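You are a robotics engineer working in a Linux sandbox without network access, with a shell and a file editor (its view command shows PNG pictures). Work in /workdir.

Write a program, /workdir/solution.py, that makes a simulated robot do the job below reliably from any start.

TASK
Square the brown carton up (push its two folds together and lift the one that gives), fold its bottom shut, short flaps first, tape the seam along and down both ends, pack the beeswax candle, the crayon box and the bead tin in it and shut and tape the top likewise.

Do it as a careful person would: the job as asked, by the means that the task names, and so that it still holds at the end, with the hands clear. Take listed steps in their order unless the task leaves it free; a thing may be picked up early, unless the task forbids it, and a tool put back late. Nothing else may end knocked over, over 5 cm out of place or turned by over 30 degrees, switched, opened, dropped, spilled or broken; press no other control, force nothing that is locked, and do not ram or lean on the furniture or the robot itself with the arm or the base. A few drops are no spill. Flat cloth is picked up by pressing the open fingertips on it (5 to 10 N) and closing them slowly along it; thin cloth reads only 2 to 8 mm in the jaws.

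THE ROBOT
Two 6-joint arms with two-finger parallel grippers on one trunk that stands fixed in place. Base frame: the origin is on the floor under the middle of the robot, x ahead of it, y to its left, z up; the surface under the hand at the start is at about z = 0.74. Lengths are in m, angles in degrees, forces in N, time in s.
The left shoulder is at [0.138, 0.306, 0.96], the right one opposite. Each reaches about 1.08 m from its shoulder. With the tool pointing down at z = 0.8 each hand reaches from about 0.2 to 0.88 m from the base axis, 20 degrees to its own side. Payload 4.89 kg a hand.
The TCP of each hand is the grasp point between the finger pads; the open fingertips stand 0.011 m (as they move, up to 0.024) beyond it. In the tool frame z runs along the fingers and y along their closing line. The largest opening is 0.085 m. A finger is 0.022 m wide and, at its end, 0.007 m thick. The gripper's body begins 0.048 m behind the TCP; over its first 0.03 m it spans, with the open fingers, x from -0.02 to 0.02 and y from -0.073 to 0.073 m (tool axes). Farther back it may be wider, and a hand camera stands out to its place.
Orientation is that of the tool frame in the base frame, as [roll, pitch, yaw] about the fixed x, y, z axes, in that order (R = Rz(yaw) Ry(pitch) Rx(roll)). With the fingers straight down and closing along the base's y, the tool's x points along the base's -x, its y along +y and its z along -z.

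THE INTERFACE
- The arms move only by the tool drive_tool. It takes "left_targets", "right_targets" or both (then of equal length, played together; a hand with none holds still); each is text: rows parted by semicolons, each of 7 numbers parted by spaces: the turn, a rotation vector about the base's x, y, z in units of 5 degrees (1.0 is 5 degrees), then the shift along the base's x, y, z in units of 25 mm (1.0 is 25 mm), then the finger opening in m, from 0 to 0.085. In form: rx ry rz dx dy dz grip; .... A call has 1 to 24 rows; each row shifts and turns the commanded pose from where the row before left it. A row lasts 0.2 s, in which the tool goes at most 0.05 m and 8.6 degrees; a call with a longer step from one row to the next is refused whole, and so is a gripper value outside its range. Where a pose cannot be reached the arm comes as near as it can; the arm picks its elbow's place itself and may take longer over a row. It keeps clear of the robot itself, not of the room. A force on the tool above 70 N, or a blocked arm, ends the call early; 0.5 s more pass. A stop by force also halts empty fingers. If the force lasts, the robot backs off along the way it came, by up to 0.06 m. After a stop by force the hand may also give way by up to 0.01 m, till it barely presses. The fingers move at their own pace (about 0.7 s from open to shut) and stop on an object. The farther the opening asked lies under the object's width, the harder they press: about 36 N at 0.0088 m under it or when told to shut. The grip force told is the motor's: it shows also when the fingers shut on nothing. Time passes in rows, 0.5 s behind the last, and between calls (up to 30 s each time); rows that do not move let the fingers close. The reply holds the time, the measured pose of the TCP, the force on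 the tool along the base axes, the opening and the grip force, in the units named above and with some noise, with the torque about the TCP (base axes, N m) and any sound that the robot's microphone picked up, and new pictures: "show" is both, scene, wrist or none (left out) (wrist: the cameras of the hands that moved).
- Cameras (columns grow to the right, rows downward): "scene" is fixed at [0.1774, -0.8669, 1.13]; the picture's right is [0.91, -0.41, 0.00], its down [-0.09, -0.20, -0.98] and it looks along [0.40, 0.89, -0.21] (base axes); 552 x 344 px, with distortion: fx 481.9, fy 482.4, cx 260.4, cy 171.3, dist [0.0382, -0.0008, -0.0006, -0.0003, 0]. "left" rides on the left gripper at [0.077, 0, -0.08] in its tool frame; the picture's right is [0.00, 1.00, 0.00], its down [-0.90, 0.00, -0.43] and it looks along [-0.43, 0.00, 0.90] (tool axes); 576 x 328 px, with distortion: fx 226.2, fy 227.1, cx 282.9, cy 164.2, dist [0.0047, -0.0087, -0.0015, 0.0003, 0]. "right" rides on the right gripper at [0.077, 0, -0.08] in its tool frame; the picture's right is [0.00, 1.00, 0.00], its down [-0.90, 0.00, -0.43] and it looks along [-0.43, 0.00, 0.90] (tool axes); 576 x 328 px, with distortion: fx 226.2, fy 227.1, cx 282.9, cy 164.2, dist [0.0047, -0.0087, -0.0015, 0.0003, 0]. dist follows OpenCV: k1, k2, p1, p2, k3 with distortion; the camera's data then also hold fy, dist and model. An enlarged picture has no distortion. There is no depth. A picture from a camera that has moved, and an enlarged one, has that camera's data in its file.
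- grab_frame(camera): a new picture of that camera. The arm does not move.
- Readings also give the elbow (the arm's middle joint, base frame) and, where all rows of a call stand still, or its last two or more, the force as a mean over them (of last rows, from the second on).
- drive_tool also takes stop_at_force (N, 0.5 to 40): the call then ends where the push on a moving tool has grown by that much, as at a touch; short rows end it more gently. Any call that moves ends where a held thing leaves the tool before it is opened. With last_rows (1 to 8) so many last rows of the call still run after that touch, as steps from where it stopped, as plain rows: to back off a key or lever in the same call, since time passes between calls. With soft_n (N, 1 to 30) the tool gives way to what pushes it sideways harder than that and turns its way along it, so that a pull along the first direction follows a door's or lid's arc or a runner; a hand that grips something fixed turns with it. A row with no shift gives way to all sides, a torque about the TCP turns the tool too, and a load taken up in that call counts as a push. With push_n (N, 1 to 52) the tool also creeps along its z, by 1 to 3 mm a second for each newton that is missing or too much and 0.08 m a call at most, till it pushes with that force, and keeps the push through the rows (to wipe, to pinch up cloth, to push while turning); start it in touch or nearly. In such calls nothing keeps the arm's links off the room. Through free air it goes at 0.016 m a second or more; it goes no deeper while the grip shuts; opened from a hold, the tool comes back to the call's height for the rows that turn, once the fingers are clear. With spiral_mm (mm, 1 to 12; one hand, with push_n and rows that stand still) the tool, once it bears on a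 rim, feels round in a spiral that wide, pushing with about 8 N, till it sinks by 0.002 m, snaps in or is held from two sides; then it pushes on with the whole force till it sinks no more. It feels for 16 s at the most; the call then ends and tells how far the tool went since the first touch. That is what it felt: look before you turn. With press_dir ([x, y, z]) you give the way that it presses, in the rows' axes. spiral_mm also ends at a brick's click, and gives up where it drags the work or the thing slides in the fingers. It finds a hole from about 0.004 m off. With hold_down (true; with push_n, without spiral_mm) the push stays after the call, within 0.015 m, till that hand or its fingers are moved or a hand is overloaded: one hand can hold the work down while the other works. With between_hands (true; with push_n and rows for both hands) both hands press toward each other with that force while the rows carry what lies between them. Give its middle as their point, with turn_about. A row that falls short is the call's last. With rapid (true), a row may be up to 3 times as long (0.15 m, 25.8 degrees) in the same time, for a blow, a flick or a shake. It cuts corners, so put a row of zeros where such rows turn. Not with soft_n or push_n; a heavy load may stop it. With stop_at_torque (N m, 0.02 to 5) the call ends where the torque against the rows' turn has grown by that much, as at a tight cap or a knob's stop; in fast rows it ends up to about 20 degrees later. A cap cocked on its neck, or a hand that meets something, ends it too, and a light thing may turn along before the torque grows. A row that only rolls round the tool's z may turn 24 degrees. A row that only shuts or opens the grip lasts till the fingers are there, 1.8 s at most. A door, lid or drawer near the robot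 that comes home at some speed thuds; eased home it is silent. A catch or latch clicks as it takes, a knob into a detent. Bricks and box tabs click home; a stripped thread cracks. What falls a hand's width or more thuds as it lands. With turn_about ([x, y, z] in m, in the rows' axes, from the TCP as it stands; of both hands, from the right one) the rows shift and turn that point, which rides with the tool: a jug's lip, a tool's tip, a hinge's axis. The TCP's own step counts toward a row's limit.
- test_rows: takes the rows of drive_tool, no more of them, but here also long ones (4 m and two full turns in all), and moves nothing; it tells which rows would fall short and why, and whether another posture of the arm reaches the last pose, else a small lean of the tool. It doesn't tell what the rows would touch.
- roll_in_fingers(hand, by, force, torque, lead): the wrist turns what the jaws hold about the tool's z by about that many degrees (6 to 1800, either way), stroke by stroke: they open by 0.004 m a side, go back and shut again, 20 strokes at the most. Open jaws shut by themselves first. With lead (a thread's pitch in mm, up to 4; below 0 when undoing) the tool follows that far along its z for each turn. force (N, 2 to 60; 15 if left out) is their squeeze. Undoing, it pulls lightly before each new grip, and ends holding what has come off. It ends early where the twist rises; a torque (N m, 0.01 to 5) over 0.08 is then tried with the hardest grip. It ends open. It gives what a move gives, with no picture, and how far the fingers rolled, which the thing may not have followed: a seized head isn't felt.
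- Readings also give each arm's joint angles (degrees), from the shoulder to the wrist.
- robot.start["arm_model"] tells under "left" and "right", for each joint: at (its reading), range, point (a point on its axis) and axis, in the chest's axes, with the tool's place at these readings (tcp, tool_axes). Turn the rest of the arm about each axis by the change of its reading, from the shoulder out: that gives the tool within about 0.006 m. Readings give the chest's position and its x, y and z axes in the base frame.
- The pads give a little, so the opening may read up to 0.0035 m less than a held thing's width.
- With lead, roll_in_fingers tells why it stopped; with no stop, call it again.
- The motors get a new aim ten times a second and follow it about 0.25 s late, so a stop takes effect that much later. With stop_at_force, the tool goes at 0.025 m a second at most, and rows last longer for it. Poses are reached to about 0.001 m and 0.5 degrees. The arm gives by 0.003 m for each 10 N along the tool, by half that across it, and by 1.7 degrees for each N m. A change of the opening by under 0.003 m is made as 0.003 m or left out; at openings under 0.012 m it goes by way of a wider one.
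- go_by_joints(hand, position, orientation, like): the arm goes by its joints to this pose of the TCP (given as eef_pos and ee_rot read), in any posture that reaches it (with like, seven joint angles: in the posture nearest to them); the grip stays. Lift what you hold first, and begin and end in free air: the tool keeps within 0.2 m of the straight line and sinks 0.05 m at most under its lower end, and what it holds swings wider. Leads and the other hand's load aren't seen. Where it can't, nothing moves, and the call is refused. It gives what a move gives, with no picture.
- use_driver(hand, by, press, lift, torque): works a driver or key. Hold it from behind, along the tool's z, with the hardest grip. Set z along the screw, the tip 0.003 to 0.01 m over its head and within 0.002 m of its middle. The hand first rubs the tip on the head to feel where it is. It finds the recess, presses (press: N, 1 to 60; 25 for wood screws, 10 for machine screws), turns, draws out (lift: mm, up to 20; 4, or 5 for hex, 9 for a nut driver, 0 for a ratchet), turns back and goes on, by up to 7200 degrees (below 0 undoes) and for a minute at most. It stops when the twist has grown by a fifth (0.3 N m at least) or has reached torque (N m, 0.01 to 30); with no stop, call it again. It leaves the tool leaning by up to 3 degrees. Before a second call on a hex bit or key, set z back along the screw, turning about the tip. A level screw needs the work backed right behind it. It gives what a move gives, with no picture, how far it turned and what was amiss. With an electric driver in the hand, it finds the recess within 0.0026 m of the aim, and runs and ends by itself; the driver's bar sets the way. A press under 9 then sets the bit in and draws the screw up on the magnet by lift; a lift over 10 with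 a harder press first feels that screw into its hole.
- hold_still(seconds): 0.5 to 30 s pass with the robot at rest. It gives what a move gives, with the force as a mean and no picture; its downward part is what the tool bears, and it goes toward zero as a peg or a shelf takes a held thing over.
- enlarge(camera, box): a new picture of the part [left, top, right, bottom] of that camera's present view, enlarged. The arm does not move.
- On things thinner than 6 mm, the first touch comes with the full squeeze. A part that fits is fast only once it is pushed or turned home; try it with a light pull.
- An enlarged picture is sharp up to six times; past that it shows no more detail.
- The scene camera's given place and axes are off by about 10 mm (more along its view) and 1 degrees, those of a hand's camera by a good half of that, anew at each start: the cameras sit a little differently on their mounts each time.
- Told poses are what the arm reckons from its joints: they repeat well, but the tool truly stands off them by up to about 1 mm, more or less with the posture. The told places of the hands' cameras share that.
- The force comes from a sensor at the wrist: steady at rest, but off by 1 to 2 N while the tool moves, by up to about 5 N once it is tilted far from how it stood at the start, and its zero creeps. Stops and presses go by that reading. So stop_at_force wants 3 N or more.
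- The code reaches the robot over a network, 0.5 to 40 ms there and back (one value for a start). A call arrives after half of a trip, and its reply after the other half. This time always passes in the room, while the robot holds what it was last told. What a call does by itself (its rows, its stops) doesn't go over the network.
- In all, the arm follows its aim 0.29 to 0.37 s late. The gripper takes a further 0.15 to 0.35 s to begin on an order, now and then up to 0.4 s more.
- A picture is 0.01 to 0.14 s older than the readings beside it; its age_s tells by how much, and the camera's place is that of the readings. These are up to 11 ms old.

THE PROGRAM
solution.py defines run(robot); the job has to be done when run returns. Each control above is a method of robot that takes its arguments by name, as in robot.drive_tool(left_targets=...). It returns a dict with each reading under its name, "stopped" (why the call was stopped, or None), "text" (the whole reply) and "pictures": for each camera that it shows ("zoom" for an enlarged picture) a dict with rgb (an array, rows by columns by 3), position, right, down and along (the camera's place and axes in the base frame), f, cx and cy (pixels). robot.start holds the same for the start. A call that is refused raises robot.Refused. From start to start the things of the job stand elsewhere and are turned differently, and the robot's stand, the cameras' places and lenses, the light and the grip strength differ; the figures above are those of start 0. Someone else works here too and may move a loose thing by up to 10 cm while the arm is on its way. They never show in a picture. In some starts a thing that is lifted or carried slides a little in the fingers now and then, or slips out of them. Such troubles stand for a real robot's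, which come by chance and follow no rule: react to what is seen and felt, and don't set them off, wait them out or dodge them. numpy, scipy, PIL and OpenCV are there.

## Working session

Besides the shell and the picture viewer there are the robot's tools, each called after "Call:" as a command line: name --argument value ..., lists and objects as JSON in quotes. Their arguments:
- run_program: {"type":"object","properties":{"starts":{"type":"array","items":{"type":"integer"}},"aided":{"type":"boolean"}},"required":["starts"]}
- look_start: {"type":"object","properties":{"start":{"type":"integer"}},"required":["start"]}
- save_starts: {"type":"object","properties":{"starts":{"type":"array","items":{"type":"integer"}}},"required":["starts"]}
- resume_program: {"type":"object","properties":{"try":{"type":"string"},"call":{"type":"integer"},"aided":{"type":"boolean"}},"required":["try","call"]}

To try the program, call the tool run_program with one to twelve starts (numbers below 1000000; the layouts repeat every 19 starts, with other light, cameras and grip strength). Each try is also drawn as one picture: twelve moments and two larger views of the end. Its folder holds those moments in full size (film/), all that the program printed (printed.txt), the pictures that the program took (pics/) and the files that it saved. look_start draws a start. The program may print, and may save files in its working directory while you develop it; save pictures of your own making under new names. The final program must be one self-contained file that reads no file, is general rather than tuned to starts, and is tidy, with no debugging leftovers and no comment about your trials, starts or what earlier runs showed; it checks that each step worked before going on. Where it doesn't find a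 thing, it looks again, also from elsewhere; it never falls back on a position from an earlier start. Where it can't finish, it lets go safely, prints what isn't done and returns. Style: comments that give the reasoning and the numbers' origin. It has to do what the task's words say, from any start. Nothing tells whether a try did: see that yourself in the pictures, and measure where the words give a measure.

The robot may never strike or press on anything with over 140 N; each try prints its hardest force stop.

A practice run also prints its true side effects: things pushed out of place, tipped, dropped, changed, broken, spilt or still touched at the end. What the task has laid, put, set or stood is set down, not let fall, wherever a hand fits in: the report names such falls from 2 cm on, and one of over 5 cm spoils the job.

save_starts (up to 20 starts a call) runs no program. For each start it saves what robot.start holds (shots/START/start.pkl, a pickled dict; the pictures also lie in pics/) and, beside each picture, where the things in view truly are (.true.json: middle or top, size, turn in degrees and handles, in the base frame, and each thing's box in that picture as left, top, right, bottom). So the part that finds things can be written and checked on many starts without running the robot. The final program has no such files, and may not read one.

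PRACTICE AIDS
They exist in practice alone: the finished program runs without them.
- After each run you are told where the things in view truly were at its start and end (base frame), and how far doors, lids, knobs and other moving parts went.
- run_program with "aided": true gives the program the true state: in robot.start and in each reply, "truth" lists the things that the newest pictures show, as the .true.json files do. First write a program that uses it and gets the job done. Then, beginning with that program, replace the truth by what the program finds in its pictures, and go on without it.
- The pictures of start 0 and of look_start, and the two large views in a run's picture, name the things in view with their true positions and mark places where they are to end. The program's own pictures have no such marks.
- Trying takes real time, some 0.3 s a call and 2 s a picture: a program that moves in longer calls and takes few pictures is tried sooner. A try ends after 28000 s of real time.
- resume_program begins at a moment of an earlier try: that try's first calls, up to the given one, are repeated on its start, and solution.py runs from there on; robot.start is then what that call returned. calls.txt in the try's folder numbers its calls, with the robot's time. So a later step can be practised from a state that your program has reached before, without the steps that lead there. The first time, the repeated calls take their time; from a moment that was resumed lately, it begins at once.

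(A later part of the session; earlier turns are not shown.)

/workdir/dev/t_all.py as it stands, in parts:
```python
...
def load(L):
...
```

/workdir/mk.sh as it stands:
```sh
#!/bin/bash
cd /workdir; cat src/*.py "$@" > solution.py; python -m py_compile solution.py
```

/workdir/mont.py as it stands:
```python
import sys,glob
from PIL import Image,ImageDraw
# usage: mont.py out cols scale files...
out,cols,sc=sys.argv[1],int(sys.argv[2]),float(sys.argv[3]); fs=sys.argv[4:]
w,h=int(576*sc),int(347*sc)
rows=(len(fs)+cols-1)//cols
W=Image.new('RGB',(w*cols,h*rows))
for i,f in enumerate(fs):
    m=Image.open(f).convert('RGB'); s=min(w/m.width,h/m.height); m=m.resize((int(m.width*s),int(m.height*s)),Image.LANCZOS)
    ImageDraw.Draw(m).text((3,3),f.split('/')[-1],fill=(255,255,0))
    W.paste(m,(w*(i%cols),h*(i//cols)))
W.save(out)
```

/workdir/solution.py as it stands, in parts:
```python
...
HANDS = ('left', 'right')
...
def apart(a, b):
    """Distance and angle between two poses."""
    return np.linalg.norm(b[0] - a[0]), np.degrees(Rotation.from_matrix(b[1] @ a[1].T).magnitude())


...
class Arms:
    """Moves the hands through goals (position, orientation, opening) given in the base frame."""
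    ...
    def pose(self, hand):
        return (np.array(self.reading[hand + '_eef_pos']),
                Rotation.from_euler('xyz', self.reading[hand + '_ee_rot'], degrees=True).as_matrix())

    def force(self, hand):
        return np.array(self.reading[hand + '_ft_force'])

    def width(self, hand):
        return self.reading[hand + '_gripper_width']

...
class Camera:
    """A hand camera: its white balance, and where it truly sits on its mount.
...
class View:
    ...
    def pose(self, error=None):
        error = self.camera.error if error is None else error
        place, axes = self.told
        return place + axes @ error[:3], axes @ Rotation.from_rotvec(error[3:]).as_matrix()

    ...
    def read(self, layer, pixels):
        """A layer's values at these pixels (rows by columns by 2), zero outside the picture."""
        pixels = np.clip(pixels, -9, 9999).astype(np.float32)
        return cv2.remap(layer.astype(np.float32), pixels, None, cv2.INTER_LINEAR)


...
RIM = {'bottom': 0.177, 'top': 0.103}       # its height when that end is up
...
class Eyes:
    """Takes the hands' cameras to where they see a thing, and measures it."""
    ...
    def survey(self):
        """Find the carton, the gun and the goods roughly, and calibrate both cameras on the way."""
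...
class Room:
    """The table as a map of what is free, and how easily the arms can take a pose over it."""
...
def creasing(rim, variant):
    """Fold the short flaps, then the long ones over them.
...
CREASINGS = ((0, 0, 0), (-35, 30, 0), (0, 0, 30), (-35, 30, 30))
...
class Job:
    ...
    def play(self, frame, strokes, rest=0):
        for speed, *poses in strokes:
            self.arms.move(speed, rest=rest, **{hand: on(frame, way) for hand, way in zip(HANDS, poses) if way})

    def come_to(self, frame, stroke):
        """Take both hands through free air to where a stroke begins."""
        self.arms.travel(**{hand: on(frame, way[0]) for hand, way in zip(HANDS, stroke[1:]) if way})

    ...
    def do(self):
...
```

```bash
cd /workdir && cat > dev/hook.py <<'EOF'

# ---- development hooks
import pickle,time,traceback,zlib,base64,os
np.set_printoptions(precision=4,suppress=True,linewidth=250)
LOG=open('log.txt','w')
def say(*a): print(*a,file=LOG,flush=True)
STATE=None; FIRST=0
class Spy:
    def __init__(s,robot): s.r=robot; s.start=robot.start; s.Refused=robot.Refused; s.pics=[]; s.truth={}; s.n=FIRST; s.t=0; s.new={}; s.note(robot.start,'start')
    def note(s,r,name):
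        t=r.get('truth')
        if t:
            if isinstance(t,dict): t=t.get('things',t)
            for k in t: s.truth[k['name']]=k; s.new[k['name']]=k
        for c,p in r.get('pictures',{}).items():
            s.pics.append(dict(p,cam=c,n=s.n,tag=name,truth={k['name']:k for k in t or []},reading={k:v for k,v in r.items() if 'eef' in k or 'ee_rot' in k}))
        s.t=r.get('time_s',s.t)
        for l in r['text'].split('\n'):
            if l.startswith('heard') or 'out of reach' in l: say('   ',s.n,l[:200])
        if r.get('stopped'): say('   ',s.n,r['stopped'][:100])
    def __getattr__(s,name):
        def f(**kw):
            r=getattr(s.r,name)(**kw); s.n+=1; s.note(r,name); return r
        return f
    def state(s,job):
        d={k:v for k,v in job.__dict__.items() if k not in('arms','eyes','room')}
        return dict(job=d,room=job.room.__dict__ if hasattr(job,'room') else None,cams={h:(c.error,c.gains) for h,c in job.eyes.cameras.items()},aim=job.arms.aim)
    def dump(s,job): pickle.dump(dict(s.state(job),pics=s.pics,truth=s.truth),open('survey.pkl','wb'))
def carton_truth(T):
    o=''
    for k,v in sorted(T.items()):
        if 'now' in v and 'carton' in k: o+=f"{k[13:].replace(' flap','').replace(' bottom','B').replace(' top','T').replace(' wall','W')}={v['now']:.0f} "
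    c=T.get('brown carton')
    if c: o+=f"c={c['centre']} yaw={c['yaw']} tilt={c.get('tilt')}"
    return o
def fmt(x):
    if isinstance(x,dict): return {k:fmt(v) for k,v in x.items()}
    if isinstance(x,(list,tuple)): return [fmt(v) for v in x]
    if isinstance(x,np.ndarray): return np.round(x.astype(float),4).tolist()
    return round(float(x),4) if isinstance(x,(float,np.floating)) else x
def log(*a):
    say(f'[{SPY.n} t={SPY.t:.0f}]',*map(fmt,a))
    if SPY.new and a[0] in('carton','flat'): say('      true:',carton_truth(SPY.new)); SPY.new={}
    if a[0]=='STEP':
        st=SPY.state(JOB)
        if st['room']: st['room']={k:v for k,v in st['room'].items()}
        open(f'state_{SPY.n}.pkz','wb').write(zlib.compress(pickle.dumps(st)))
def tr(tag='',cams='scene'):
    SPY.new={}
    for c in cams.split(): SPY.grab_frame(camera=c)
    say(f'   [{SPY.n}] {tag} true:',carton_truth(SPY.new))
def rep(tag=''):
    a=JOB.arms; o=f'[{SPY.n} t={SPY.t:.0f}] {tag}'
    f=lambda a,n=1:','.join('%.*f'%(n,x) for x in a)
    for h in HANDS:
        p,R=a.pose(h); o+=f' |{h[0]} p={f(p,4)} e={f((p-a.aim[h][0])*1000)} a={apart(a.pose(h),a.aim[h])[1]:.1f} F={f(a.force(h))} w={a.width(h)*1000:.1f}'
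    say(o)
def restore(st):
    job=Job.__new__(Job); job.arms=Arms(SPY); job.eyes=Eyes.__new__(Eyes); job.eyes.robot,job.eyes.arms,job.eyes.cameras=SPY,job.arms,{}
    for h,(e,g) in st['cams'].items():
        c=job.eyes.cameras[h]=Camera.__new__(Camera); c.error,c.gains,c.features,c.pairs=e,g,[],[]
    job.room=Room.__new__(Room); job.room.__dict__.update(st['room']); job.__dict__.update(st['job'])
    for h in HANDS: job.arms.aim[h]=st['aim'][h] if 'aim' in st and apart(st['aim'][h],job.arms.pose(h))[0]<0.008 else (*job.arms.pose(h),min(0.085,round(job.arms.width(h),3)))
    return job
def run(robot):
    global SPY,JOB
    SPY=Spy(robot); JOB=restore(pickle.loads(zlib.decompress(base64.b64decode(STATE)))) if STATE else Job(SPY)
    try: main(JOB)
    except Exception: say(traceback.format_exc()[-1500:]); print(traceback.format_exc()[-200:])
    finally: SPY.dump(JOB)
def main(job): job.do()
EOF
cat > res.sh <<'EOF'
#!/bin/bash
# res.sh try call [statefile|-] experiment.py : builds solution.py for a resume
cd /workdir
python - "$@" > dev/_state.py <<'PY'
import sys,pickle,zlib,base64,glob,os
t,n,f=sys.argv[1:4]
if f=='-':
    c=[(int(p.split('_')[-1][:-4]),p) for p in glob.glob(f'runs/{t}/state_*.pkz')]; c=[x for x in c if x[0]<=int(n)]
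    f=max(c)[1] if c else f'runs/{t}/survey.pkl'
if f.endswith('pkz'): b=open(f,'rb').read()
else:
    d=pickle.load(open(f,'rb')); b=zlib.compress(pickle.dumps({k:d[k] for k in('job','room','cams')}))
print(f'FIRST={n}\nSTATE="{base64.b64encode(b).decode()}"'); print('state from',f,file=sys.stderr)
PY
./mk.sh dev/hook.py dev/_state.py "${@:4}"
EOF
chmod +x res.sh
cat > dev/e21.py <<'EOF'
def main(job):
    job.carton=np.array([0.6295,0.0641,-8.4673])
    strokes=creasing(RIM['bottom'],CREASINGS[0])
    job.come_to(job.carton,strokes[0])
    for k,s in enumerate(strokes):
        parts=[s]
        if k in(4,7): parts=[(s[0],s[1][i:i+1],s[2][i:i+1]) for i in range(max(len(s[1]),len(s[2])))]
        for p in parts:
            job.play(job.carton,[p],rest=2); rep(k); 
            if k in(1,2,4,5,6): tr(k)
EOF
./res.sh 036_start21 53 - dev/e21.py; ls -la solution.py
```

```text
-rw-r--r-- 1 agent agent 984289 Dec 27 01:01 solution.pystate from runs/036_start21/survey.pkl
```

Call:
resume_program --try "036_start21" --call 53 --aided true

```text
start 21: the program ran to its end; ended at 138 s after 30 calls; force stops 0; side effects: none; picture: runs/037_start21/film.png
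truly, at the start (base frame, m): brown carton middle [0.644, 0.095, 0.742], turned -68.0 degrees; beeswax candle middle [0.725, 0.379, 0.765], turned 108.0 degrees; brown carton inside top [0.603, 0.078, 0.818], turned -68.0 degrees; crayon box middle [0.641, 0.352, 0.763], turned 108.0 degrees; bead tin middle [0.557, 0.324, 0.763], turned 108.0 degrees; red project board middle [0.641, 0.352, 0.744], turned 108.0 degrees; brown carton back bottom flap middle [0.619, -0.078, 0.751], turned to 0.0 degrees (shut 90.0, open 0.0); brown carton right bottom flap middle [0.636, -0.109, 0.744], turned to -0.0 degrees (shut 90.0, open 0.0); brown carton front bottom flap middle [0.562, 0.061, 0.742], turned to 0.0 degrees (shut 90.0, open 0.0); brown carton back wall middle [0.701, -0.044, 0.751], turned to 178.0 degrees (shut 90.0, open 0.0); brown carton left bottom flap middle [0.552, 0.095, 0.748], turned to 0.0 degrees (shut 90.0, open 0.0); blue tape gun middle [0.654, -0.254, 0.769], turned 0.0 degrees; brown carton left wall middle [0.631, 0.127, 0.748], turned to 2.0 degrees (shut 90.0, open 0.0); brown carton back top flap middle [0.784, -0.01, 0.751], turned to 0.0 degrees (shut 90.0, open 0.0); brown carton left top flap middle [0.71, 0.16, 0.748], turned to 0.0 degrees (shut 90.0, open 0.0); brown carton front top flap middle [0.727, 0.129, 0.742], turned to 0.0 degrees (shut 90.0, open 0.0)
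truly, at the end (base frame, m): brown carton middle [0.627, 0.087, 0.866], turned 171.0 degrees; beeswax candle middle [0.725, 0.379, 0.765], turned 108.0 degrees; brown carton inside top [0.615, 0.011, 0.911], turned 171.0 degrees; crayon box middle [0.641, 0.352, 0.763], turned 108.0 degrees; bead tin middle [0.557, 0.324, 0.763], turned 108.0 degrees; brown carton front bottom flap middle [0.626, 0.077, 0.954], turned to 14.5 degrees (shut 90.0, open 0.0); brown carton back bottom flap middle [0.6, -0.065, 0.955], turned to -1.0 degrees (shut 90.0, open 0.0); brown carton left bottom flap middle [0.687, 0.0, 0.918], turned to 83.0 degrees (shut 90.0, open 0.0); brown carton right bottom flap middle [0.54, 0.022, 0.923], turned to 75.0 degrees (shut 90.0, open 0.0); brown carton back wall middle [0.6, -0.065, 0.866], turned to 91.2 degrees (shut 90.0, open 0.0); brown carton left wall middle [0.724, -0.007, 0.866], turned to 88.8 degrees (shut 90.0, open 0.0); brown carton right wall middle [0.503, 0.029, 0.866], turned to 88.8 degrees (shut 90.0, open 0.0); brown carton front top flap middle [0.627, 0.088, 0.778], turned to -1.5 degrees (shut 90.0, open 0.0); brown carton back top flap middle [0.6, -0.064, 0.778], turned to 1.1 degrees (shut 90.0, open 0.0); brown carton left top flap middle [0.724, -0.007, 0.782], turned to 0.0 degrees (shut 90.0, open 0.0); brown carton right top flap middle [0.503, 0.029, 0.782], turned to 0.0 degrees (shut 90.0, open 0.0)
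truly, parts that move: brown carton back bottom flap turns from 90 (shut) to 0 (open) degrees: 0 at the start, -1 to 0 on the way, -1 at the end; brown carton right bottom flap turns from 90 (shut) to 0 (open) degrees: -0 at the start, -0 to 99.1 on the way, 75 at the end; brown carton front bottom flap turns from 90 (shut) to 0 (open) degrees: 0 at the start, 0 to 42.1 on the way, 14.5 at the end; brown carton back wall turns from 90 (shut) to 0 (open) degrees: 178 at the start, 45 to 178 on the way, 91.2 at the end; brown carton left bottom flap turns from 90 (shut) to 0 (open) degrees: 0 at the start, 0 to 96.4 on the way, 83 at the end; brown carton left wall turns from 90 (shut) to 0 (open) degrees: 2 at the start, 2 to 135.1 on the way, 88.8 at the end; brown carton back top flap turns from 90 (shut) to 0 (open) degrees: 0 at the start, 0 to 5.5 on the way, 1.1 at the end; brown carton left top flap turns from 90 (shut) to 0 (open) degrees: 0 at the start, 0 to 0 on the way, 0 at the end
```

```bash
cd /workdir && cat runs/037_start21/log.txt | cut -c1-260; ls runs/037_start21/pics
```

```text
[55 t=102] 0 |l p=0.4778,0.0754,0.9913 e=0.5,0.8,-0.1 a=0.3 F=-0.3,1.6,-0.7 w=0.0 |r p=0.7125,0.0403,0.9844 e=0.0,0.7,0.4 a=0.2 F=0.1,1.3,0.6 w=85.1
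[56 t=106] 1 |l p=0.5438,0.0654,0.9335 e=0.9,0.5,2.3 a=0.3 F=-1.2,2.2,4.0 w=0.0 |r p=0.6276,0.0525,0.9185 e=-0.2,0.3,1.7 a=0.4 F=1.0,-0.2,3.5 w=85.1
   [57] 1 true: backB=0 backT=1 backW=91 frontB=0 frontT=2 leftB=96 leftT=0 leftW=89 rightB=99 rightT=0 rightW=89 c=[0.635, 0.142, 0.866] yaw=172.0 tilt=90
[58 t=108] 2 |l p=0.4673,0.0765,1.0235 e=0.7,0.3,0.4 a=0.3 F=-0.2,1.5,-1.1 w=0.0 |r p=0.6276,0.0525,0.9193 e=-0.2,0.3,2.5 a=0.2 F=0.7,-0.3,4.6 w=85.5
   [59] 2 true: backB=0 backT=1 backW=91 frontB=0 frontT=2 leftB=96 leftT=0 leftW=89 rightB=95 rightT=0 rightW=89 c=[0.635, 0.142, 0.866] yaw=172.0 tilt=90
[60 t=112] 3 |l p=0.6488,0.1876,0.9928 e=1.0,0.7,0.0 a=0.3 F=-0.1,-0.5,-0.4 w=0.0 |r p=0.6277,0.0527,0.9192 e=-0.1,0.5,2.4 a=0.2 F=0.7,0.6,4.2 w=85.1
[61 t=114] 4 |l p=0.6453,0.1672,0.9929 e=0.5,0.1,0.1 a=0.3 F=0.6,0.2,0.0 w=0.0 |r p=0.6276,0.0527,0.9192 e=-0.2,0.5,2.4 a=0.2 F=0.6,0.0,4.2 w=85.1
   [62] 4 true: backB=0 backT=1 backW=91 frontB=0 frontT=2 leftB=96 leftT=0 leftW=89 rightB=95 rightT=0 rightW=89 c=[0.635, 0.142, 0.866] yaw=172.0 tilt=90
[63 t=115] 4 |l p=0.6437,0.1567,0.9918 e=0.7,1.7,0.4 a=0.3 F=1.7,3.2,1.1 w=0.0 |r p=0.6275,0.0520,0.9192 e=-0.3,-0.2,2.4 a=0.2 F=0.2,-2.0,4.7 w=85.1
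   [64] 4 true: backB=0 backT=1 backW=91 frontB=8 frontT=1 leftB=96 leftT=0 leftW=89 rightB=95 rightT=0 rightW=89 c=[0.635, 0.141, 0.866] yaw=172.0 tilt=90
[65 t=116] 4 |l p=0.6422,0.1455,0.9890 e=0.9,2.0,1.4 a=0.2 F=2.0,4.4,3.4 w=0.0 |r p=0.6275,0.0520,0.9190 e=-0.3,-0.2,2.2 a=0.2 F=0.4,-1.9,4.1 w=85.1
   [66] 4 true: backB=0 backT=4 backW=91 frontB=15 frontT=-1 leftB=96 leftT=0 leftW=89 rightB=95 rightT=0 rightW=89 c=[0.635, 0.137, 0.866] yaw=172.0 tilt=90
[67 t=118] 4 |l p=0.6405,0.1313,0.9794 e=1.4,2.8,1.4 a=0.2 F=1.3,4.1,5.0 w=0.0 |r p=0.6275,0.0521,0.9191 e=-0.3,-0.1,2.3 a=0.2 F=-0.1,-1.9,4.2 w=85.1
   [68] 4 true: backB=0 backT=5 backW=91 frontB=28 frontT=-1 leftB=96 leftT=0 leftW=89 rightB=95 rightT=0 rightW=89 c=[0.635, 0.135, 0.866] yaw=172.0 tilt=90
[69 t=120] 4 |l p=0.6391,0.1215,0.9698 e=1.4,2.4,4.1 a=0.0 F=1.9,2.9,9.3 w=0.0 |r p=0.6274,0.0522,0.9191 e=-0.4,-0.0,2.3 a=0.2 F=0.2,-1.7,3.8 w=85.1
   [70] 4 true: backB=0 backT=6 backW=91 frontB=42 frontT=-1 leftB=96 leftT=0 leftW=89 rightB=95 rightT=0 rightW=89 c=[0.635, 0.135, 0.866] yaw=172.0 tilt=90
[71 t=123] 5 |l p=0.6379,0.1202,0.9653 e=0.2,1.1,-0.4 a=0.3 F=-0.2,-0.1,-0.5 w=0.0 |r p=0.6120,-0.0553,0.9989 e=0.3,0.3,0.2 a=0.6 F=0.4,0.6,0.1 w=0.0
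   [72] 5 true: backB=-1 backT=1 backW=91 frontB=15 frontT=-2 leftB=83 leftT=0 leftW=89 rightB=75 rightT=0 rightW=89 c=[0.629, 0.093, 0.873] yaw=171.0 tilt=92
[73 t=125] 6 |l p=0.6368,0.1066,0.9423 e=1.0,0.5,-0.2 a=0.4 F=0.3,0.2,0.3 w=0.0 |r p=0.6119,-0.0556,0.9989 e=0.2,-0.0,0.2 a=0.5 F=0.5,0.2,-0.5 w=0.0
   [74] 6 true: backB=-1 backT=1 backW=91 frontB=15 frontT=-2 leftB=83 leftT=0 leftW=89 rightB=75 rightT=0 rightW=89 c=[0.628, 0.087, 0.866] yaw=171.0 tilt=90
[75 t=126] 7 |l p=0.6368,0.1067,0.9422 e=1.0,0.6,-0.3 a=0.4 F=0.5,-0.6,0.1 w=0.0 |r p=0.6151,-0.0359,0.9987 e=0.5,-0.1,0.0 a=0.5 F=-0.1,0.5,-0.6 w=0.0
[76 t=127] 7 |l p=0.6367,0.1065,0.9423 e=0.9,0.4,-0.2 a=0.4 F=0.3,-0.4,0.0 w=0.0 |r p=0.6165,-0.0242,0.9979 e=0.1,-0.2,0.1 a=0.5 F=0.4,0.4,0.4 w=0.0
[77 t=129] 7 |l p=0.6368,0.1065,0.9423 e=1.0,0.4,-0.2 a=0.4 F=0.5,-0.2,0.1 w=0.0 |r p=0.6188,-0.0126,0.9947 e=0.7,0.1,0.0 a=0.5 F=0.4,0.1,-0.1 w=0.0
[78 t=130] 7 |l p=0.6367,0.1066,0.9423 e=0.9,0.5,-0.2 a=0.4 F=0.2,-0.1,0.0 w=0.0 |r p=0.6204,0.0024,0.9862 e=0.1,-0.0,0.2 a=0.5 F=-0.6,0.5,0.1 w=0.0
[79 t=132] 7 |l p=0.6368,0.1066,0.9423 e=1.0,0.5,-0.2 a=0.4 F=0.5,-0.3,0.3 w=0.0 |r p=0.6224,0.0172,0.9693 e=-0.1,0.1,0.8 a=0.5 F=0.0,0.3,0.7 w=0.0
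[80 t=133] 7 |l p=0.6367,0.1065,0.9423 e=0.9,0.4,-0.2 a=0.4 F=0.4,-0.4,0.0 w=0.0 |r p=0.6235,0.0203,0.9587 e=0.5,-0.4,0.5 a=0.5 F=0.0,0.3,-0.1 w=0.0
[81 t=134] 7 |l p=0.6368,0.1066,0.9422 e=1.0,0.5,-0.3 a=0.4 F=0.3,-0.1,0.3 w=0.0 |r p=0.6233,0.0215,0.9506 e=0.1,-0.5,0.7 a=0.5 F=0.1,0.4,0.2 w=0.0
[82 t=135] 7 |l p=0.6368,0.1066,0.9422 e=1.0,0.5,-0.3 a=0.4 F=0.2,0.0,0.4 w=0.0 |r p=0.6231,0.0215,0.9443 e=-0.1,-0.6,-0.2 a=0.5 F=0.9,1.3,0.1 w=0.0
[83 t=138] 8 |l p=0.6361,0.1071,1.0333 e=0.3,1.0,-1.2 a=0.4 F=0.8,-0.4,-0.3 w=0.0 |r p=0.6230,0.0215,1.0354 e=-0.2,-0.6,0.9 a=0.5 F=0.9,0.5,-0.7 w=0.0
067_right.json
067_right.png
072_scene.json
072_scene.png
074_scene.json
074_scene.png
077_scene.json
077_scene.png
079_scene.json
079_scene.png
081_scene.json
081_scene.png
083_scene.json
083_scene.png
085_scene.json
085_scene.png
087_scene.json
087_scene.png
089_scene.json
089_scene.png
```

```bash
cd /workdir && grep -h -A1 -E "short|long|left shut|right [0-9]|A out|held|free" runs/019_start14/printed.txt | cut -c1-230 | head -40; echo; grep -h -A1 -E "short|long|left shut|right [0-9]|A out|held|free" runs/031_start14/printed.txt | cut -c1-230 | head -40
```

```text
[2 t=50.9] short |l p=0.5516,0.0488,0.9662 e=-1.7,0.3,0.4 a=0.2 F=-3.6,-0.6,3.5 w=0.0 |r p=0.6746,0.0490,0.9754 e=1.0,0.5,0.7 a=0.2 F=4.6,-1.3,0.8 w=85.1
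 back B=0 back T=0 back wall=91 front B=0 front T=0 left B=36 left T=0 left wall=89 right B=51 right T=0 right wall=89 c=[0.642, 0.137, 0.868] yaw=180.0 tilt=90
[4 t=53.8] short |l p=0.5585,0.0487,0.9322 e=-0.7,0.2,1.0 a=0.2 F=-2.2,-0.7,5.4 w=0.0 |r p=0.6452,0.0487,0.9184 e=0.1,0.2,1.6 a=0.1 F=2.1,0.1,3.1 w=85.1
 back B=0 back T=0 back wall=91 front B=0 front T=0 left B=98 left T=0 left wall=89 right B=101 right T=0 right wall=89 c=[0.639, 0.137, 0.866] yaw=180.0 tilt=90
held back B=0 back T=0 back wall=91 front B=0 front T=0 left B=98 left T=0 left wall=89 right B=96 right T=0 right wall=89 c=[0.639, 0.137, 0.866] yaw=180.0 tilt=90
[8 t=59.1] long |l p=0.6443,0.1829,0.9901 e=-0.7,0.7,-0.9 a=0.3 F=0.1,-0.7,-1.3 w=50.8 |r p=0.6453,0.0487,0.9188 e=0.2,0.2,2.0 a=0.2 F=0.6,-1.1,4.0 w=85.1
[9 t=61.3] long 20 |l p=0.6444,0.1399,0.9868 e=-0.6,1.6,0.9 a=0.3 F=1.4,4.1,2.4 w=51.1 |r p=0.6453,0.0482,0.9188 e=0.2,-0.3,2.0 a=0.1 F=0.4,-2.8,4.3 w=85.1
 back B=0 back T=4 back wall=91 front B=14 front T=-1 left B=98 left T=0 left wall=89 right B=96 right T=0 right wall=89 c=[0.639, 0.132, 0.866] yaw=-180.0 tilt=90
[11 t=63.2] long 55 |l p=0.6448,0.1150,0.9668 e=-0.2,1.4,2.8 a=0.2 F=-0.1,1.4,8.2 w=50.4 |r p=0.6452,0.0484,0.9189 e=0.1,-0.1,2.1 a=0.1 F=1.1,-1.9,4.4 w=85.1
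 back B=0 back T=4 back wall=91 front B=45 front T=-1 left B=98 left T=0 left wall=89 right B=96 right T=0 right wall=89 c=[0.639, 0.131, 0.866] yaw=-180.0 tilt=90
A out back B=0 back T=6 back wall=91 front B=43 front T=-2 left B=87 left wall=89 right B=85 right T=0 right wall=89 c=[0.639, 0.129, 0.866] yaw=180.0 tilt=90
[15 t=68.0] left shut |l p=0.6447,0.1017,0.9423 e=-0.3,0.5,2.3 a=0.4 F=1.5,-0.6,7.4 w=50.8 |r p=0.6450,-0.0585,0.9960 e=0.0,0.3,-0.2 a=0.1 F=2.6,-1.5,1.7 w=50.4
 back B=0 back T=2 back wall=91 front B=89 front T=1 left B=90 left T=0 left wall=89 right B=90 right T=0 right wall=89 c=[0.639, 0.134, 0.866] yaw=180.0 tilt=90
[17 t=70.2] right 35 |l p=0.6442,0.1030,0.9419 e=-0.8,1.8,1.9 a=0.3 F=0.4,3.4,6.0 w=50.8 |r p=0.6450,-0.0012,0.9844 e=0.0,-1.1,0.9 a=0.2 F=1.3,-6.2,4.3 w=50.4
 back B=35 back T=1 back wall=91 front B=90 front T=4 left B=90 left T=0 left wall=89 right B=90 right T=0 right wall=89 c=[0.639, 0.137, 0.866] yaw=180.0 tilt=90
[19 t=72.3] right 90 |l p=0.6445,0.1006,0.9419 e=-0.5,-0.6,1.9 a=0.4 F=0.6,-2.9,6.5 w=50.4 |r p=0.6451,0.0210,0.9448 e=0.1,1.2,2.8 a=0.4 F=2.1,2.1,7.2 w=50.8
 back B=87 back T=3 back wall=91 front B=90 front T=2 left B=90 left T=0 left wall=89 right B=90 right T=0 right wall=89 c=[0.639, 0.134, 0.866] yaw=180.0 tilt=90
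free back B=43 back T=1 back wall=91 front B=50 front T=2 left B=88 left T=0 left wall=89 right B=87 right T=0 right wall=89 c=[0.639, 0.139, 0.866] yaw=-180.0 tilt=90
 [0.639, 0.139, 0.866] None

[40 t=291.9] short |l p=0.5489,0.0458,0.8936 e=-0.8,-0.0,1.8 a=0.4 F=-2.9,0.3,3.7 w=0.0 |r p=0.6711,0.0496,0.9012 e=1.1,-0.4,0.5 a=0.2 F=4.8,-1.5,1.3 w=85.1
 back B=90 back T=1 back wall=91 front B=90 front T=1 left B=90 left T=49 left wall=89 right B=90 right T=36 right wall=89 c=[0.634, 0.138, 0.792] yaw=2.0 tilt=90
[42 t=294.8] short |l p=0.5550,0.0457,0.8602 e=-0.7,-0.3,3.0 a=0.4 F=-1.2,0.5,5.4 w=0.0 |r p=0.6409,0.0484,0.8448 e=-0.6,-0.6,2.0 a=0.3 F=1.4,-1.4,3.3 w=85.1
 back B=90 back T=1 back wall=91 front B=90 front T=1 left B=90 left T=98 left wall=89 right B=90 right T=97 right wall=89 c=[0.632, 0.138, 0.792] yaw=2.0 tilt=90
held back B=90 back T=1 back wall=91 front B=90 front T=1 left B=90 left T=96 left wall=89 right B=90 right T=97 right wall=89 c=[0.632, 0.138, 0.792] yaw=2.0 tilt=90
[46 t=300.4] long |l p=0.6365,0.1825,0.9177 e=-0.3,-0.1,0.7 a=0.2 F=0.6,-0.7,-1.4 w=50.0 |r p=0.6409,0.0485,0.8451 e=-0.6,-0.5,2.3 a=0.1 F=1.1,-1.4,3.8 w=85.1
[47 t=302.6] long 20 |l p=0.6376,0.1405,0.9137 e=-0.7,1.7,1.8 a=0.2 F=0.9,4.3,1.1 w=50.0 |r p=0.6409,0.0483,0.8450 e=-0.6,-0.7,2.2 a=0.1 F=0.9,-2.2,3.8 w=85.1
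 back B=90 back T=1 back wall=91 front B=90 front T=18 left B=90 left T=96 left wall=89 right B=90 right T=97 right wall=89 c=[0.632, 0.138, 0.792] yaw=2.0 tilt=90
[49 t=304.5] long 55 |l p=0.6390,0.1143,0.8943 e=-0.1,0.2,4.3 a=0.4 F=1.2,1.0,7.3 w=50.4 |r p=0.6409,0.0484,0.8451 e=-0.6,-0.6,2.3 a=0.1 F=1.2,-1.4,4.0 w=85.1
 back B=90 back T=1 back wall=91 front B=90 front T=51 left B=90 left T=96 left wall=89 right B=90 right T=97 right wall=89 c=[0.632, 0.138, 0.792] yaw=2.0 tilt=90
A out back B=90 back T=1 back wall=91 front B=90 front T=52 left B=90 left T=88 left wall=89 right B=90 right T=87 right wall=89 c=[0.632, 0.138, 0.792] yaw=2.0 tilt=90
[53 t=309.2] left shut |l p=0.6399,0.0998,0.8699 e=0.3,-1.9,3.9 a=0.4 F=1.2,-3.7,6.6 w=50.0 |r p=0.6439,-0.0588,0.9226 e=-1.3,-0.6,0.4 a=0.1 F=1.9,-1.0,1.9 w=50.4
 back B=90 back T=1 back wall=91 front B=90 front T=87 left B=90 left T=90 left wall=89 right B=90 right T=90 right wall=89 c=[0.632, 0.138, 0.792] yaw=2.0 tilt=90
[55 t=311.5] right 35 |l p=0.6400,0.1009,0.8694 e=0.4,-0.8,3.4 a=0.4 F=1.2,-1.9,5.6 w=50.0 |r p=0.6429,-0.0007,0.9123 e=-0.2,-1.1,2.8 a=0.2 F=1.2,-5.8,6.0 w=50.4
 back B=90 back T=32 back wall=91 front B=90 front T=88 left B=90 left T=90 left wall=89 right B=90 right T=90 right wall=89 c=[0.632, 0.139, 0.792] yaw=2.0 tilt=90
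[57 t=313.6] right 90 |l p=0.6400,0.1008,0.8692 e=0.4,-0.9,3.2 a=0.4 F=1.5,-2.7,5.0 w=50.0 |r p=0.6424,0.0220,0.8723 e=-0.0,1.7,4.3 a=0.4 F=1.5,3.3,8.4 w=50.8
 back B=90 back T=85 back wall=91 front B=90 front T=88 left B=90 left T=90 left wall=89 right B=90 right T=90 right wall=89 c=[0.632, 0.139, 0.792] yaw=2.0 tilt=90
free back B=90 back T=41 back wall=91 front B=90 front T=49 left B=90 left T=87 left wall=89 right B=90 right T=87 right wall=89 c=[0.632, 0.14, 0.792] yaw=2.0 tilt=90
 [0.632, 0.14, 0.792] None
```

```bash
cd /workdir && python mont.py m.png 2 1.3 runs/037_start21/pics/07[79]_scene.png runs/037_start21/pics/08[57]_scene.png
```

```text
(no output)
```

View /workdir/m.png

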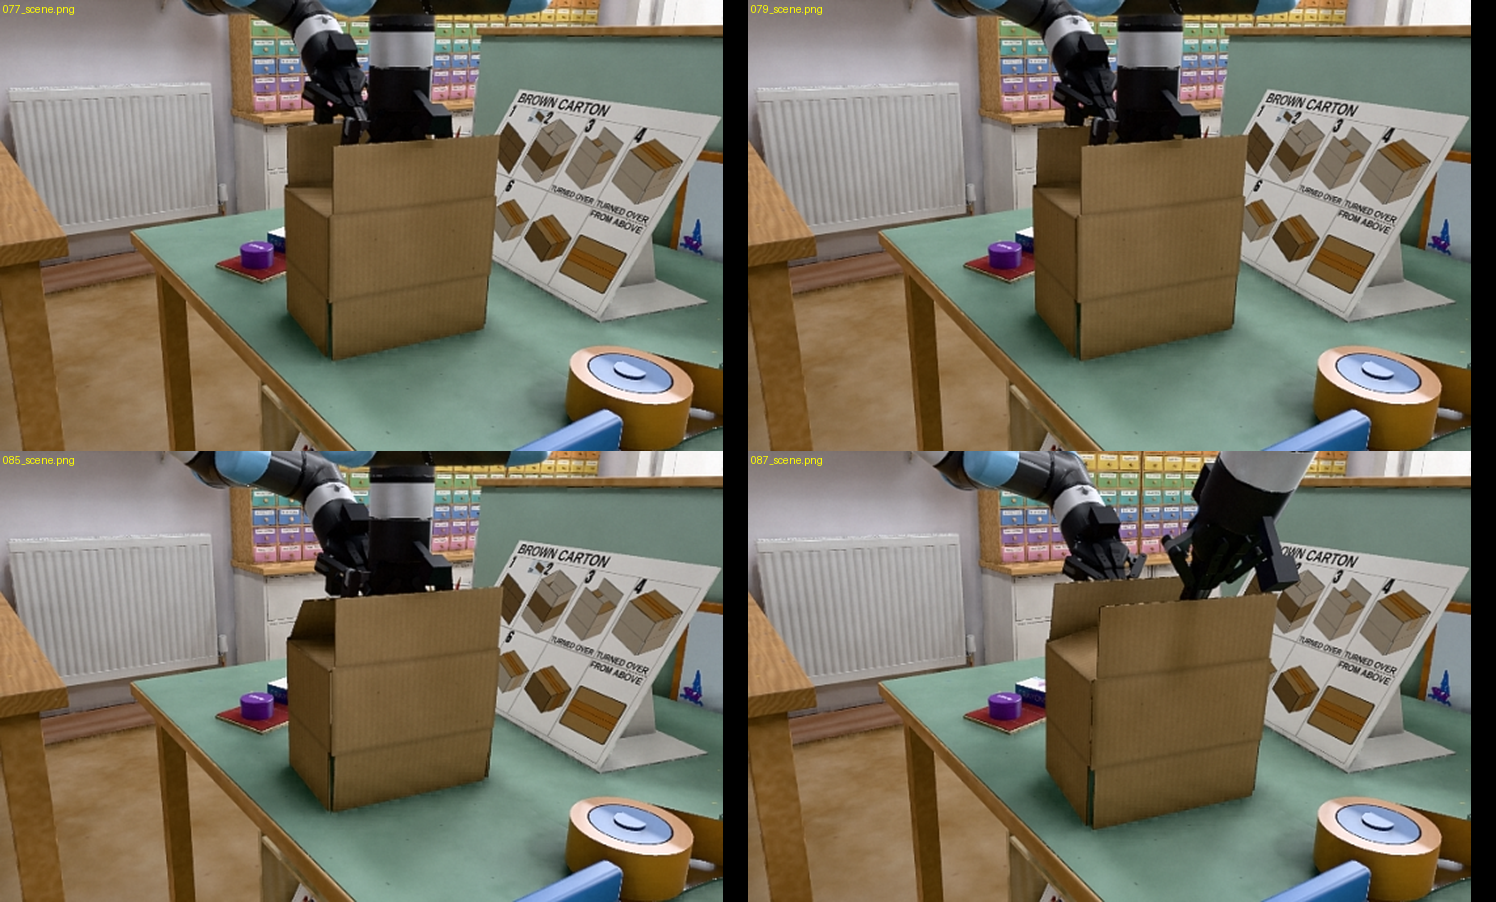

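```bash
cd /workdir && for f in e10 e14 e15 e16 e17 e18; do echo "#### $f"; cat dev/$f.py; done
```

```text
#### e10
def run(robot):
    b=Bot(robot); a=X; C=np.array([0.645,0.0605,0])
    flaps(b,C,a,0.917); parts(b)
    g=b.truth['blue tape gun']; Rg=rot(Z,g['yaw']); p=np.array(g['centre'])+Rg@G; R=Rg@gripT(35)
    b.move(right=[(p+0.25*Z,R,0.05),(p-0.06*R[:,2]+0.03*Z,R),(p,R)],left=([0.6,0.3,1.08],DOWN)); b.rep('at gun')
    b.move(right=(p,R,0.0),hold=1); b.rep('grip'); b.look('right'); gunrel(b)
    b.move(right=[(p+0.03*Z,rot(Rg[:,0],25)@R),(p+0.1*Z,rot(Rg[:,0],90)@R),(p+0.25*Z,rot(Rg[:,0],90)@R)]); b.rep('lifted'); b.look('right'); gunrel(b)
#### e14
def run(robot):
    b=Bot(robot); b.grip['right']=0.0; C=np.array([0.638,0.0625,0]); top=0.919; S={'ph':40.5,'F0':np.zeros(3)}
    def g(P,a): return gp(C+P,a,phi=S['ph'])
    def rel():
        t=b.truth['blue tape gun']; p,R=b.pose('right'); c=np.array(t['centre']); h=np.array(t['handles'][0])
        T=gripT(35)@R.T; cc=T@(c-p)+G; hh=T@(h-p)+G
        ph=35+np.degrees(np.arctan2(hh[2]-cc[2],cc[0]-hh[0]))
        zr=cc[2]+(cc[2]-hh[2])*0.141/0.094
        return ph,cc,hh,zr
    def info(tag,pic=True):
        p,R=b.pose('right'); P=p+R@gripT(S['ph']).T@(ROL-G)-C
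        o=f"[{b.n}] {tag} rol={P*1000-[0,0,top*1000]} F={b.force('right')-S['F0']} tq={b.last['right_wrist_torque']} w={b.last['right_gripper_width']} L={b.force('left')}"
        if pic:
            b.call('enlarge',camera='scene',box=[210,10,420,200]); o+=' '+str(rel())
        print(o,[l for l in b.last['text'].split('\n') if 'ound' in l or 'ape' in l])
    def comp(a):
        r=unit(gunR(90,a)@(ROL-G)); return (0.4*np.eye(3)+1.1*(np.eye(3)-np.outer(r,r)))/1000
    RL=leaning(X,40)
    def press(z,w=0.07,x=-0.08): return (C+[x,0,z+0.007]-tip(w)*RL[:,2],RL,w)
    b.move(right=[gp([0.76,-0.15,1.02],50,phi=S['ph']),g([0.14,0,0.99],80),g([0.15,0,0.95],95)],left=[press(1.06),press(1.0)]); info('hover')
    b.move(left=press(top-0.008),v=0.01,hold=2)
    b.move(right=g([0.135,0,top-0.06],100),v=0.02,hold=2); S['F0']=b.force('right'); info('beside')
    F=4; off=np.zeros(3)
    def at(x,z,n,a):
        n=np.array([np.cos(np.radians(n)),0,np.sin(np.radians(n))])
        return g(np.array([x,0,z])+0.012*n+off-comp(a)@n*F,a)
    b.move(right=at(0.1135,top-0.06,0,100),v=0.004,hold=2); info('on wall',False)
    b.move(right=at(0.1135,top-0.03,0,100),v=0.004,hold=2); info('up wall',False)
    b.move(right=at(0.1135,top-0.005,0,95),v=0.004,hold=2); info('up wall')
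    b.move(right=[at(0.1135,top-0.004,25,90),at(0.112,top-0.002,50,80)],v=0.003,w=3,hold=2); info('corner1',False)
    b.move(right=[at(0.109,top,70,70),at(0.106,top,90,60)],v=0.003,w=3,hold=2); info('corner2')
    for x in (0.09,0.07,0.05):
        b.move(right=at(x,top,90,60),v=0.004,hold=2); info('top')
    b.move(left=[press(top+0.01)],v=0.005)
    b.move(left=[press(top+0.04,x=-0.12)],v=0.015); 
    R2=leaning(-Y,35)
    b.move(left=[(np.array([0.55,0.22,1.02]),leaning(unit(X-Y),30),0.05),(np.array([0.80,0.17,1.0]),R2,0.085)]); b.rep(); b.look('left')
#### e15
def run(robot):
    b=Bot(robot); b.grip['right']=0.0; C=np.array([0.638,0.0625,0]); top=0.9215; S={'ph':41,'F0':np.array([2.4,-1.3,-2.2])}
    def g(P,a): return gp(C+P,a,phi=S['ph'])
    def rel():
        t=b.truth['blue tape gun']; p,R=b.pose('right'); c=np.array(t['centre']); h=np.array(t['handles'][0])
        T=gripT(35)@R.T; cc=T@(c-p)+G; hh=T@(h-p)+G
        ph=35+np.degrees(np.arctan2(hh[2]-cc[2],cc[0]-hh[0]))
        zr=cc[2]+(cc[2]-hh[2])*0.141/0.094
        return ph,cc,hh,zr
    def info(tag,pic=True):
        p,R=b.pose('right'); P=p+R@gripT(S['ph']).T@(ROL-G)-C
        o=f"[{b.n}] {tag} rol={P*1000-[0,0,top*1000]} F={b.force('right')-S['F0']} tq={b.last['right_wrist_torque']} w={b.last['right_gripper_width']} L={b.force('left')}"
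        if pic:
            b.call('enlarge',camera='scene',box=[280,80,420,190]); o+=' ph=%.1f zr=%.4f'%rel()[::3]
        print(o,[l for l in b.last['text'].split('\n') if 'ound' in l or 'ape' in l])
    def comp(a):
        r=unit(gunR(90,a)@(ROL-G)); return (0.4*np.eye(3)+1.1*(np.eye(3)-np.outer(r,r)))/1000

    F=4; off=np.zeros(3)
    def at(x,z,n,a,F=4):
        n=np.array([np.cos(np.radians(n)),0,np.sin(np.radians(n))])
        return g(np.array([x,0,z])+0.012*n+off-comp(a)@n*F,a)
    R2=leaning(-Y,35)
    def press(z,w=0.05,x=0.05,y=0.058): return (C+[x,y,z+0.0065]-tip(w)*R2[:,2],R2,w)
    b.move(right=at(0.045,top,90,60,5),v=0.004); info('top',False)
    b.move(right=at(-0.02,top,90,50,5),left=press(top+0.03,y=0.1),v=0.008,hold=2); info('top',False)
    b.move(left=[press(top+0.01),press(top-0.009)],v=0.01,hold=2)
    b.move(right=at(-0.06,top,90,40,5),v=0.006,hold=2); info('top',False)
    b.move(right=at(-0.104,top,90,30,5),v=0.006,hold=2); info('top')
    b.move(right=[at(-0.108,top-0.0005,110,28),at(-0.111,top-0.003,130,26)],v=0.003,w=3,hold=2); info('corner1',False)
    b.move(right=[at(-0.113,top-0.006,155,25),at(-0.114,top-0.008,180,25)],v=0.003,w=3,hold=2); info('corner2')
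    for z in (0.03,0.065):
        b.move(right=at(-0.114,top-z,180,25),v=0.004,hold=2); info('wall')
    for a in (40,55,70):
        b.move(right=at(-0.114,top-0.065,180,a,3),w=3,hold=2); info('tilt %d'%a)
    b.move(right=at(-0.13,top-0.065,180,70,0),v=0.004,hold=2); info('away')
    b.move(right=at(-0.16,top-0.065,180,70,0),v=0.004,hold=2); info('away')
#### e16
def run(robot):
    b=Bot(robot); b.grip['right']=0.0; C=np.array([0.638,0.0625,0]); top=0.9215; S={'ph':41,'F0':np.array([2.4,-1.3,-2.2])}
    def g(P,a): return gp(C+P,a,phi=S['ph'])
    def rel():
        t=b.truth['blue tape gun']; p,R=b.pose('right'); c=np.array(t['centre']); h=np.array(t['handles'][0])
        T=gripT(35)@R.T; cc=T@(c-p)+G; hh=T@(h-p)+G
        ph=35+np.degrees(np.arctan2(hh[2]-cc[2],cc[0]-hh[0]))
        zr=cc[2]+(cc[2]-hh[2])*0.141/0.094
        return ph,cc,hh,zr
    def info(tag,pic=True):
        p,R=b.pose('right'); P=p+R@gripT(S['ph']).T@(ROL-G)-C
        o=f"[{b.n}] {tag} rol={P*1000-[0,0,top*1000]} F={b.force('right')-S['F0']} tq={b.last['right_wrist_torque']} w={b.last['right_gripper_width']} L={b.force('left')}"
        if pic:
            b.call('enlarge',camera='scene',box=[320,135,450,225]); o+=' ph=%.1f zr=%.4f'%rel()[::3]
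        print(o,[l for l in b.last['text'].split('\n') if 'ound' in l or 'ape' in l])
    def comp(a):
        r=unit(gunR(90,a)@(ROL-G)); return (0.4*np.eye(3)+1.1*(np.eye(3)-np.outer(r,r)))/1000

    F=4; off=np.zeros(3)
    def at(x,z,n,a,F=4):
        n=np.array([np.cos(np.radians(n)),0,np.sin(np.radians(n))])
        return g(np.array([x,0,z])+0.012*n+off-comp(a)@n*F,a)

    b.grip['left']=0.05
    for x,z,a,pic in ((0.122,0.06,25,0),(0.121,0.075,25,0),(0.1215,0.075,35,0),(0.122,0.075,44,1),(0.122,0.09,42,1),(0.14,0.09,52,0),(0.155,0.10,62,1),(0.17,0.10,75,1),(0.18,0.09,90,1),(0.18,0.06,95,1),(0.22,0.05,60,1)):
        r=b.move(right=g([-x,0,top-z],a),v=0.004,w=4,hold=1); info('%.3f %.3f %d'%(x,z,a),pic)
#### e17
def run(robot):
    b=Bot(robot); b.grip['right']=0.0; b.grip['left']=0.05
    p,R=b.pose('left'); 
    for i in range(2): b.move(left=(p+0.08*Z,R),v=0.02)
    Rg=rot(Z,-11); p=np.array([0.669,-0.248,0.769])+Rg@(G-[0.002,0,0]); R=Rg@gripT(40.5)
    q,Q=b.pose('right')
    b.move(right=[(q+[0.08,0,0.13],Q),(q+[0.25,-0.2,0.13],Q),(p+0.2*Z,rot(Rg[:,0],90)@R),(p+0.06*Z,rot(Rg[:,0],45)@R),(p+0.015*Z,R)],left=([0.6,0.3,1.05],DOWN,0.07)); b.rep('over'); 
    b.move(right=(p-0.002*Z,R),v=0.004); b.rep('down')
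    b.move(right=(None,None,0.05)); b.move(right=[(p-0.06*R[:,2]+0.03*Z,R),(p+0.25*Z,R),([0.58,-0.2,1.05],DOWN,0.07)]); b.tr('scene right'); print(b.truth['blue tape gun'])
    b.move(left=b.cam_at(np.array([0.62,0.1,1.15]),[0.1,-0.1,0.8],np.array([0,1.,0]))); b.look('left'); b.move(left=([0.6,0.3,1.05],DOWN,0.07))
    C=np.array([0.641,0.061]); u=rot(Z,2)@-Y
    roll_over(b,C,u,0.126,0.1135,C)
    roll_over(b,C,u,0.1135,0.0555,C,first=False)
    C=np.array([*C,TZ+0.0555]); both(b,[clamp_pose(C+0.2*Z,u,-30,0.06)])
    b.move(left=([0.6,0.3,1.05],DOWN,0.07),right=([0.58,-0.25,1.05],DOWN,0.07)); b.tr(); parts(b)
#### e18
def run(robot):
    b=Bot(robot); b.look('scene'); C=np.array([0.641,0.061,0]); a=rot(Z,2)@X
    for name,w,x,lean,off,floor in (('beeswax candle',0.05,0.078,20,0,0.7475),('crayon box',0.05,-0.060,-15,0.03,0.7475),('bead tin',0.054,0.0165,0,0,0.7455)):
        t=b.truth[name]; P=np.array(t['centre']); P[2]=0.748+0.028
        i=a
        if name=='crayon box':
            i=rot(Z,t['yaw'])@X
            if i@(X-Y)<0: i=-i
        R=leaning(i,lean); P=P+i*off
        b.move(left=[(P+0.2*Z,R,0.075),(P+0.05*Z,R)]); b.move(left=(P,R),v=0.015); 
        b.move(left=(P,R,w-0.005),hold=1); b.rep('grip '+name); print(b.last['left_gripper_force'])
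        Q=C+(x+off)*a+(floor+0.028)*Z; R2=leaning(a,lean)
        b.move(left=[(P+0.22*Z,R),(Q+0.22*Z,R2)]); b.rep('above'); b.look('left'); print(b.truth[name])
        b.move(left=(Q+0.10*Z,R2),v=0.02,hold=2); b.rep('in')
        b.move(left=(Q+0.02*Z,R2),v=0.02,hold=2); b.rep('in'); b.look('left')
        b.move(left=(Q-0.004*Z,R2),v=0.004,stop_at_force=3); b.rep('down')
        b.move(left=(None,None,w+0.008),hold=1); b.rep('open')
        b.move(left=(Q+0.22*Z,R2),v=0.03); b.rep('out'); b.tr('left'); print(b.truth[name])
    b.move(left=([0.6,0.3,1.05],DOWN,0.07))
    flaps(b,C,a,0.843); parts(b)
```

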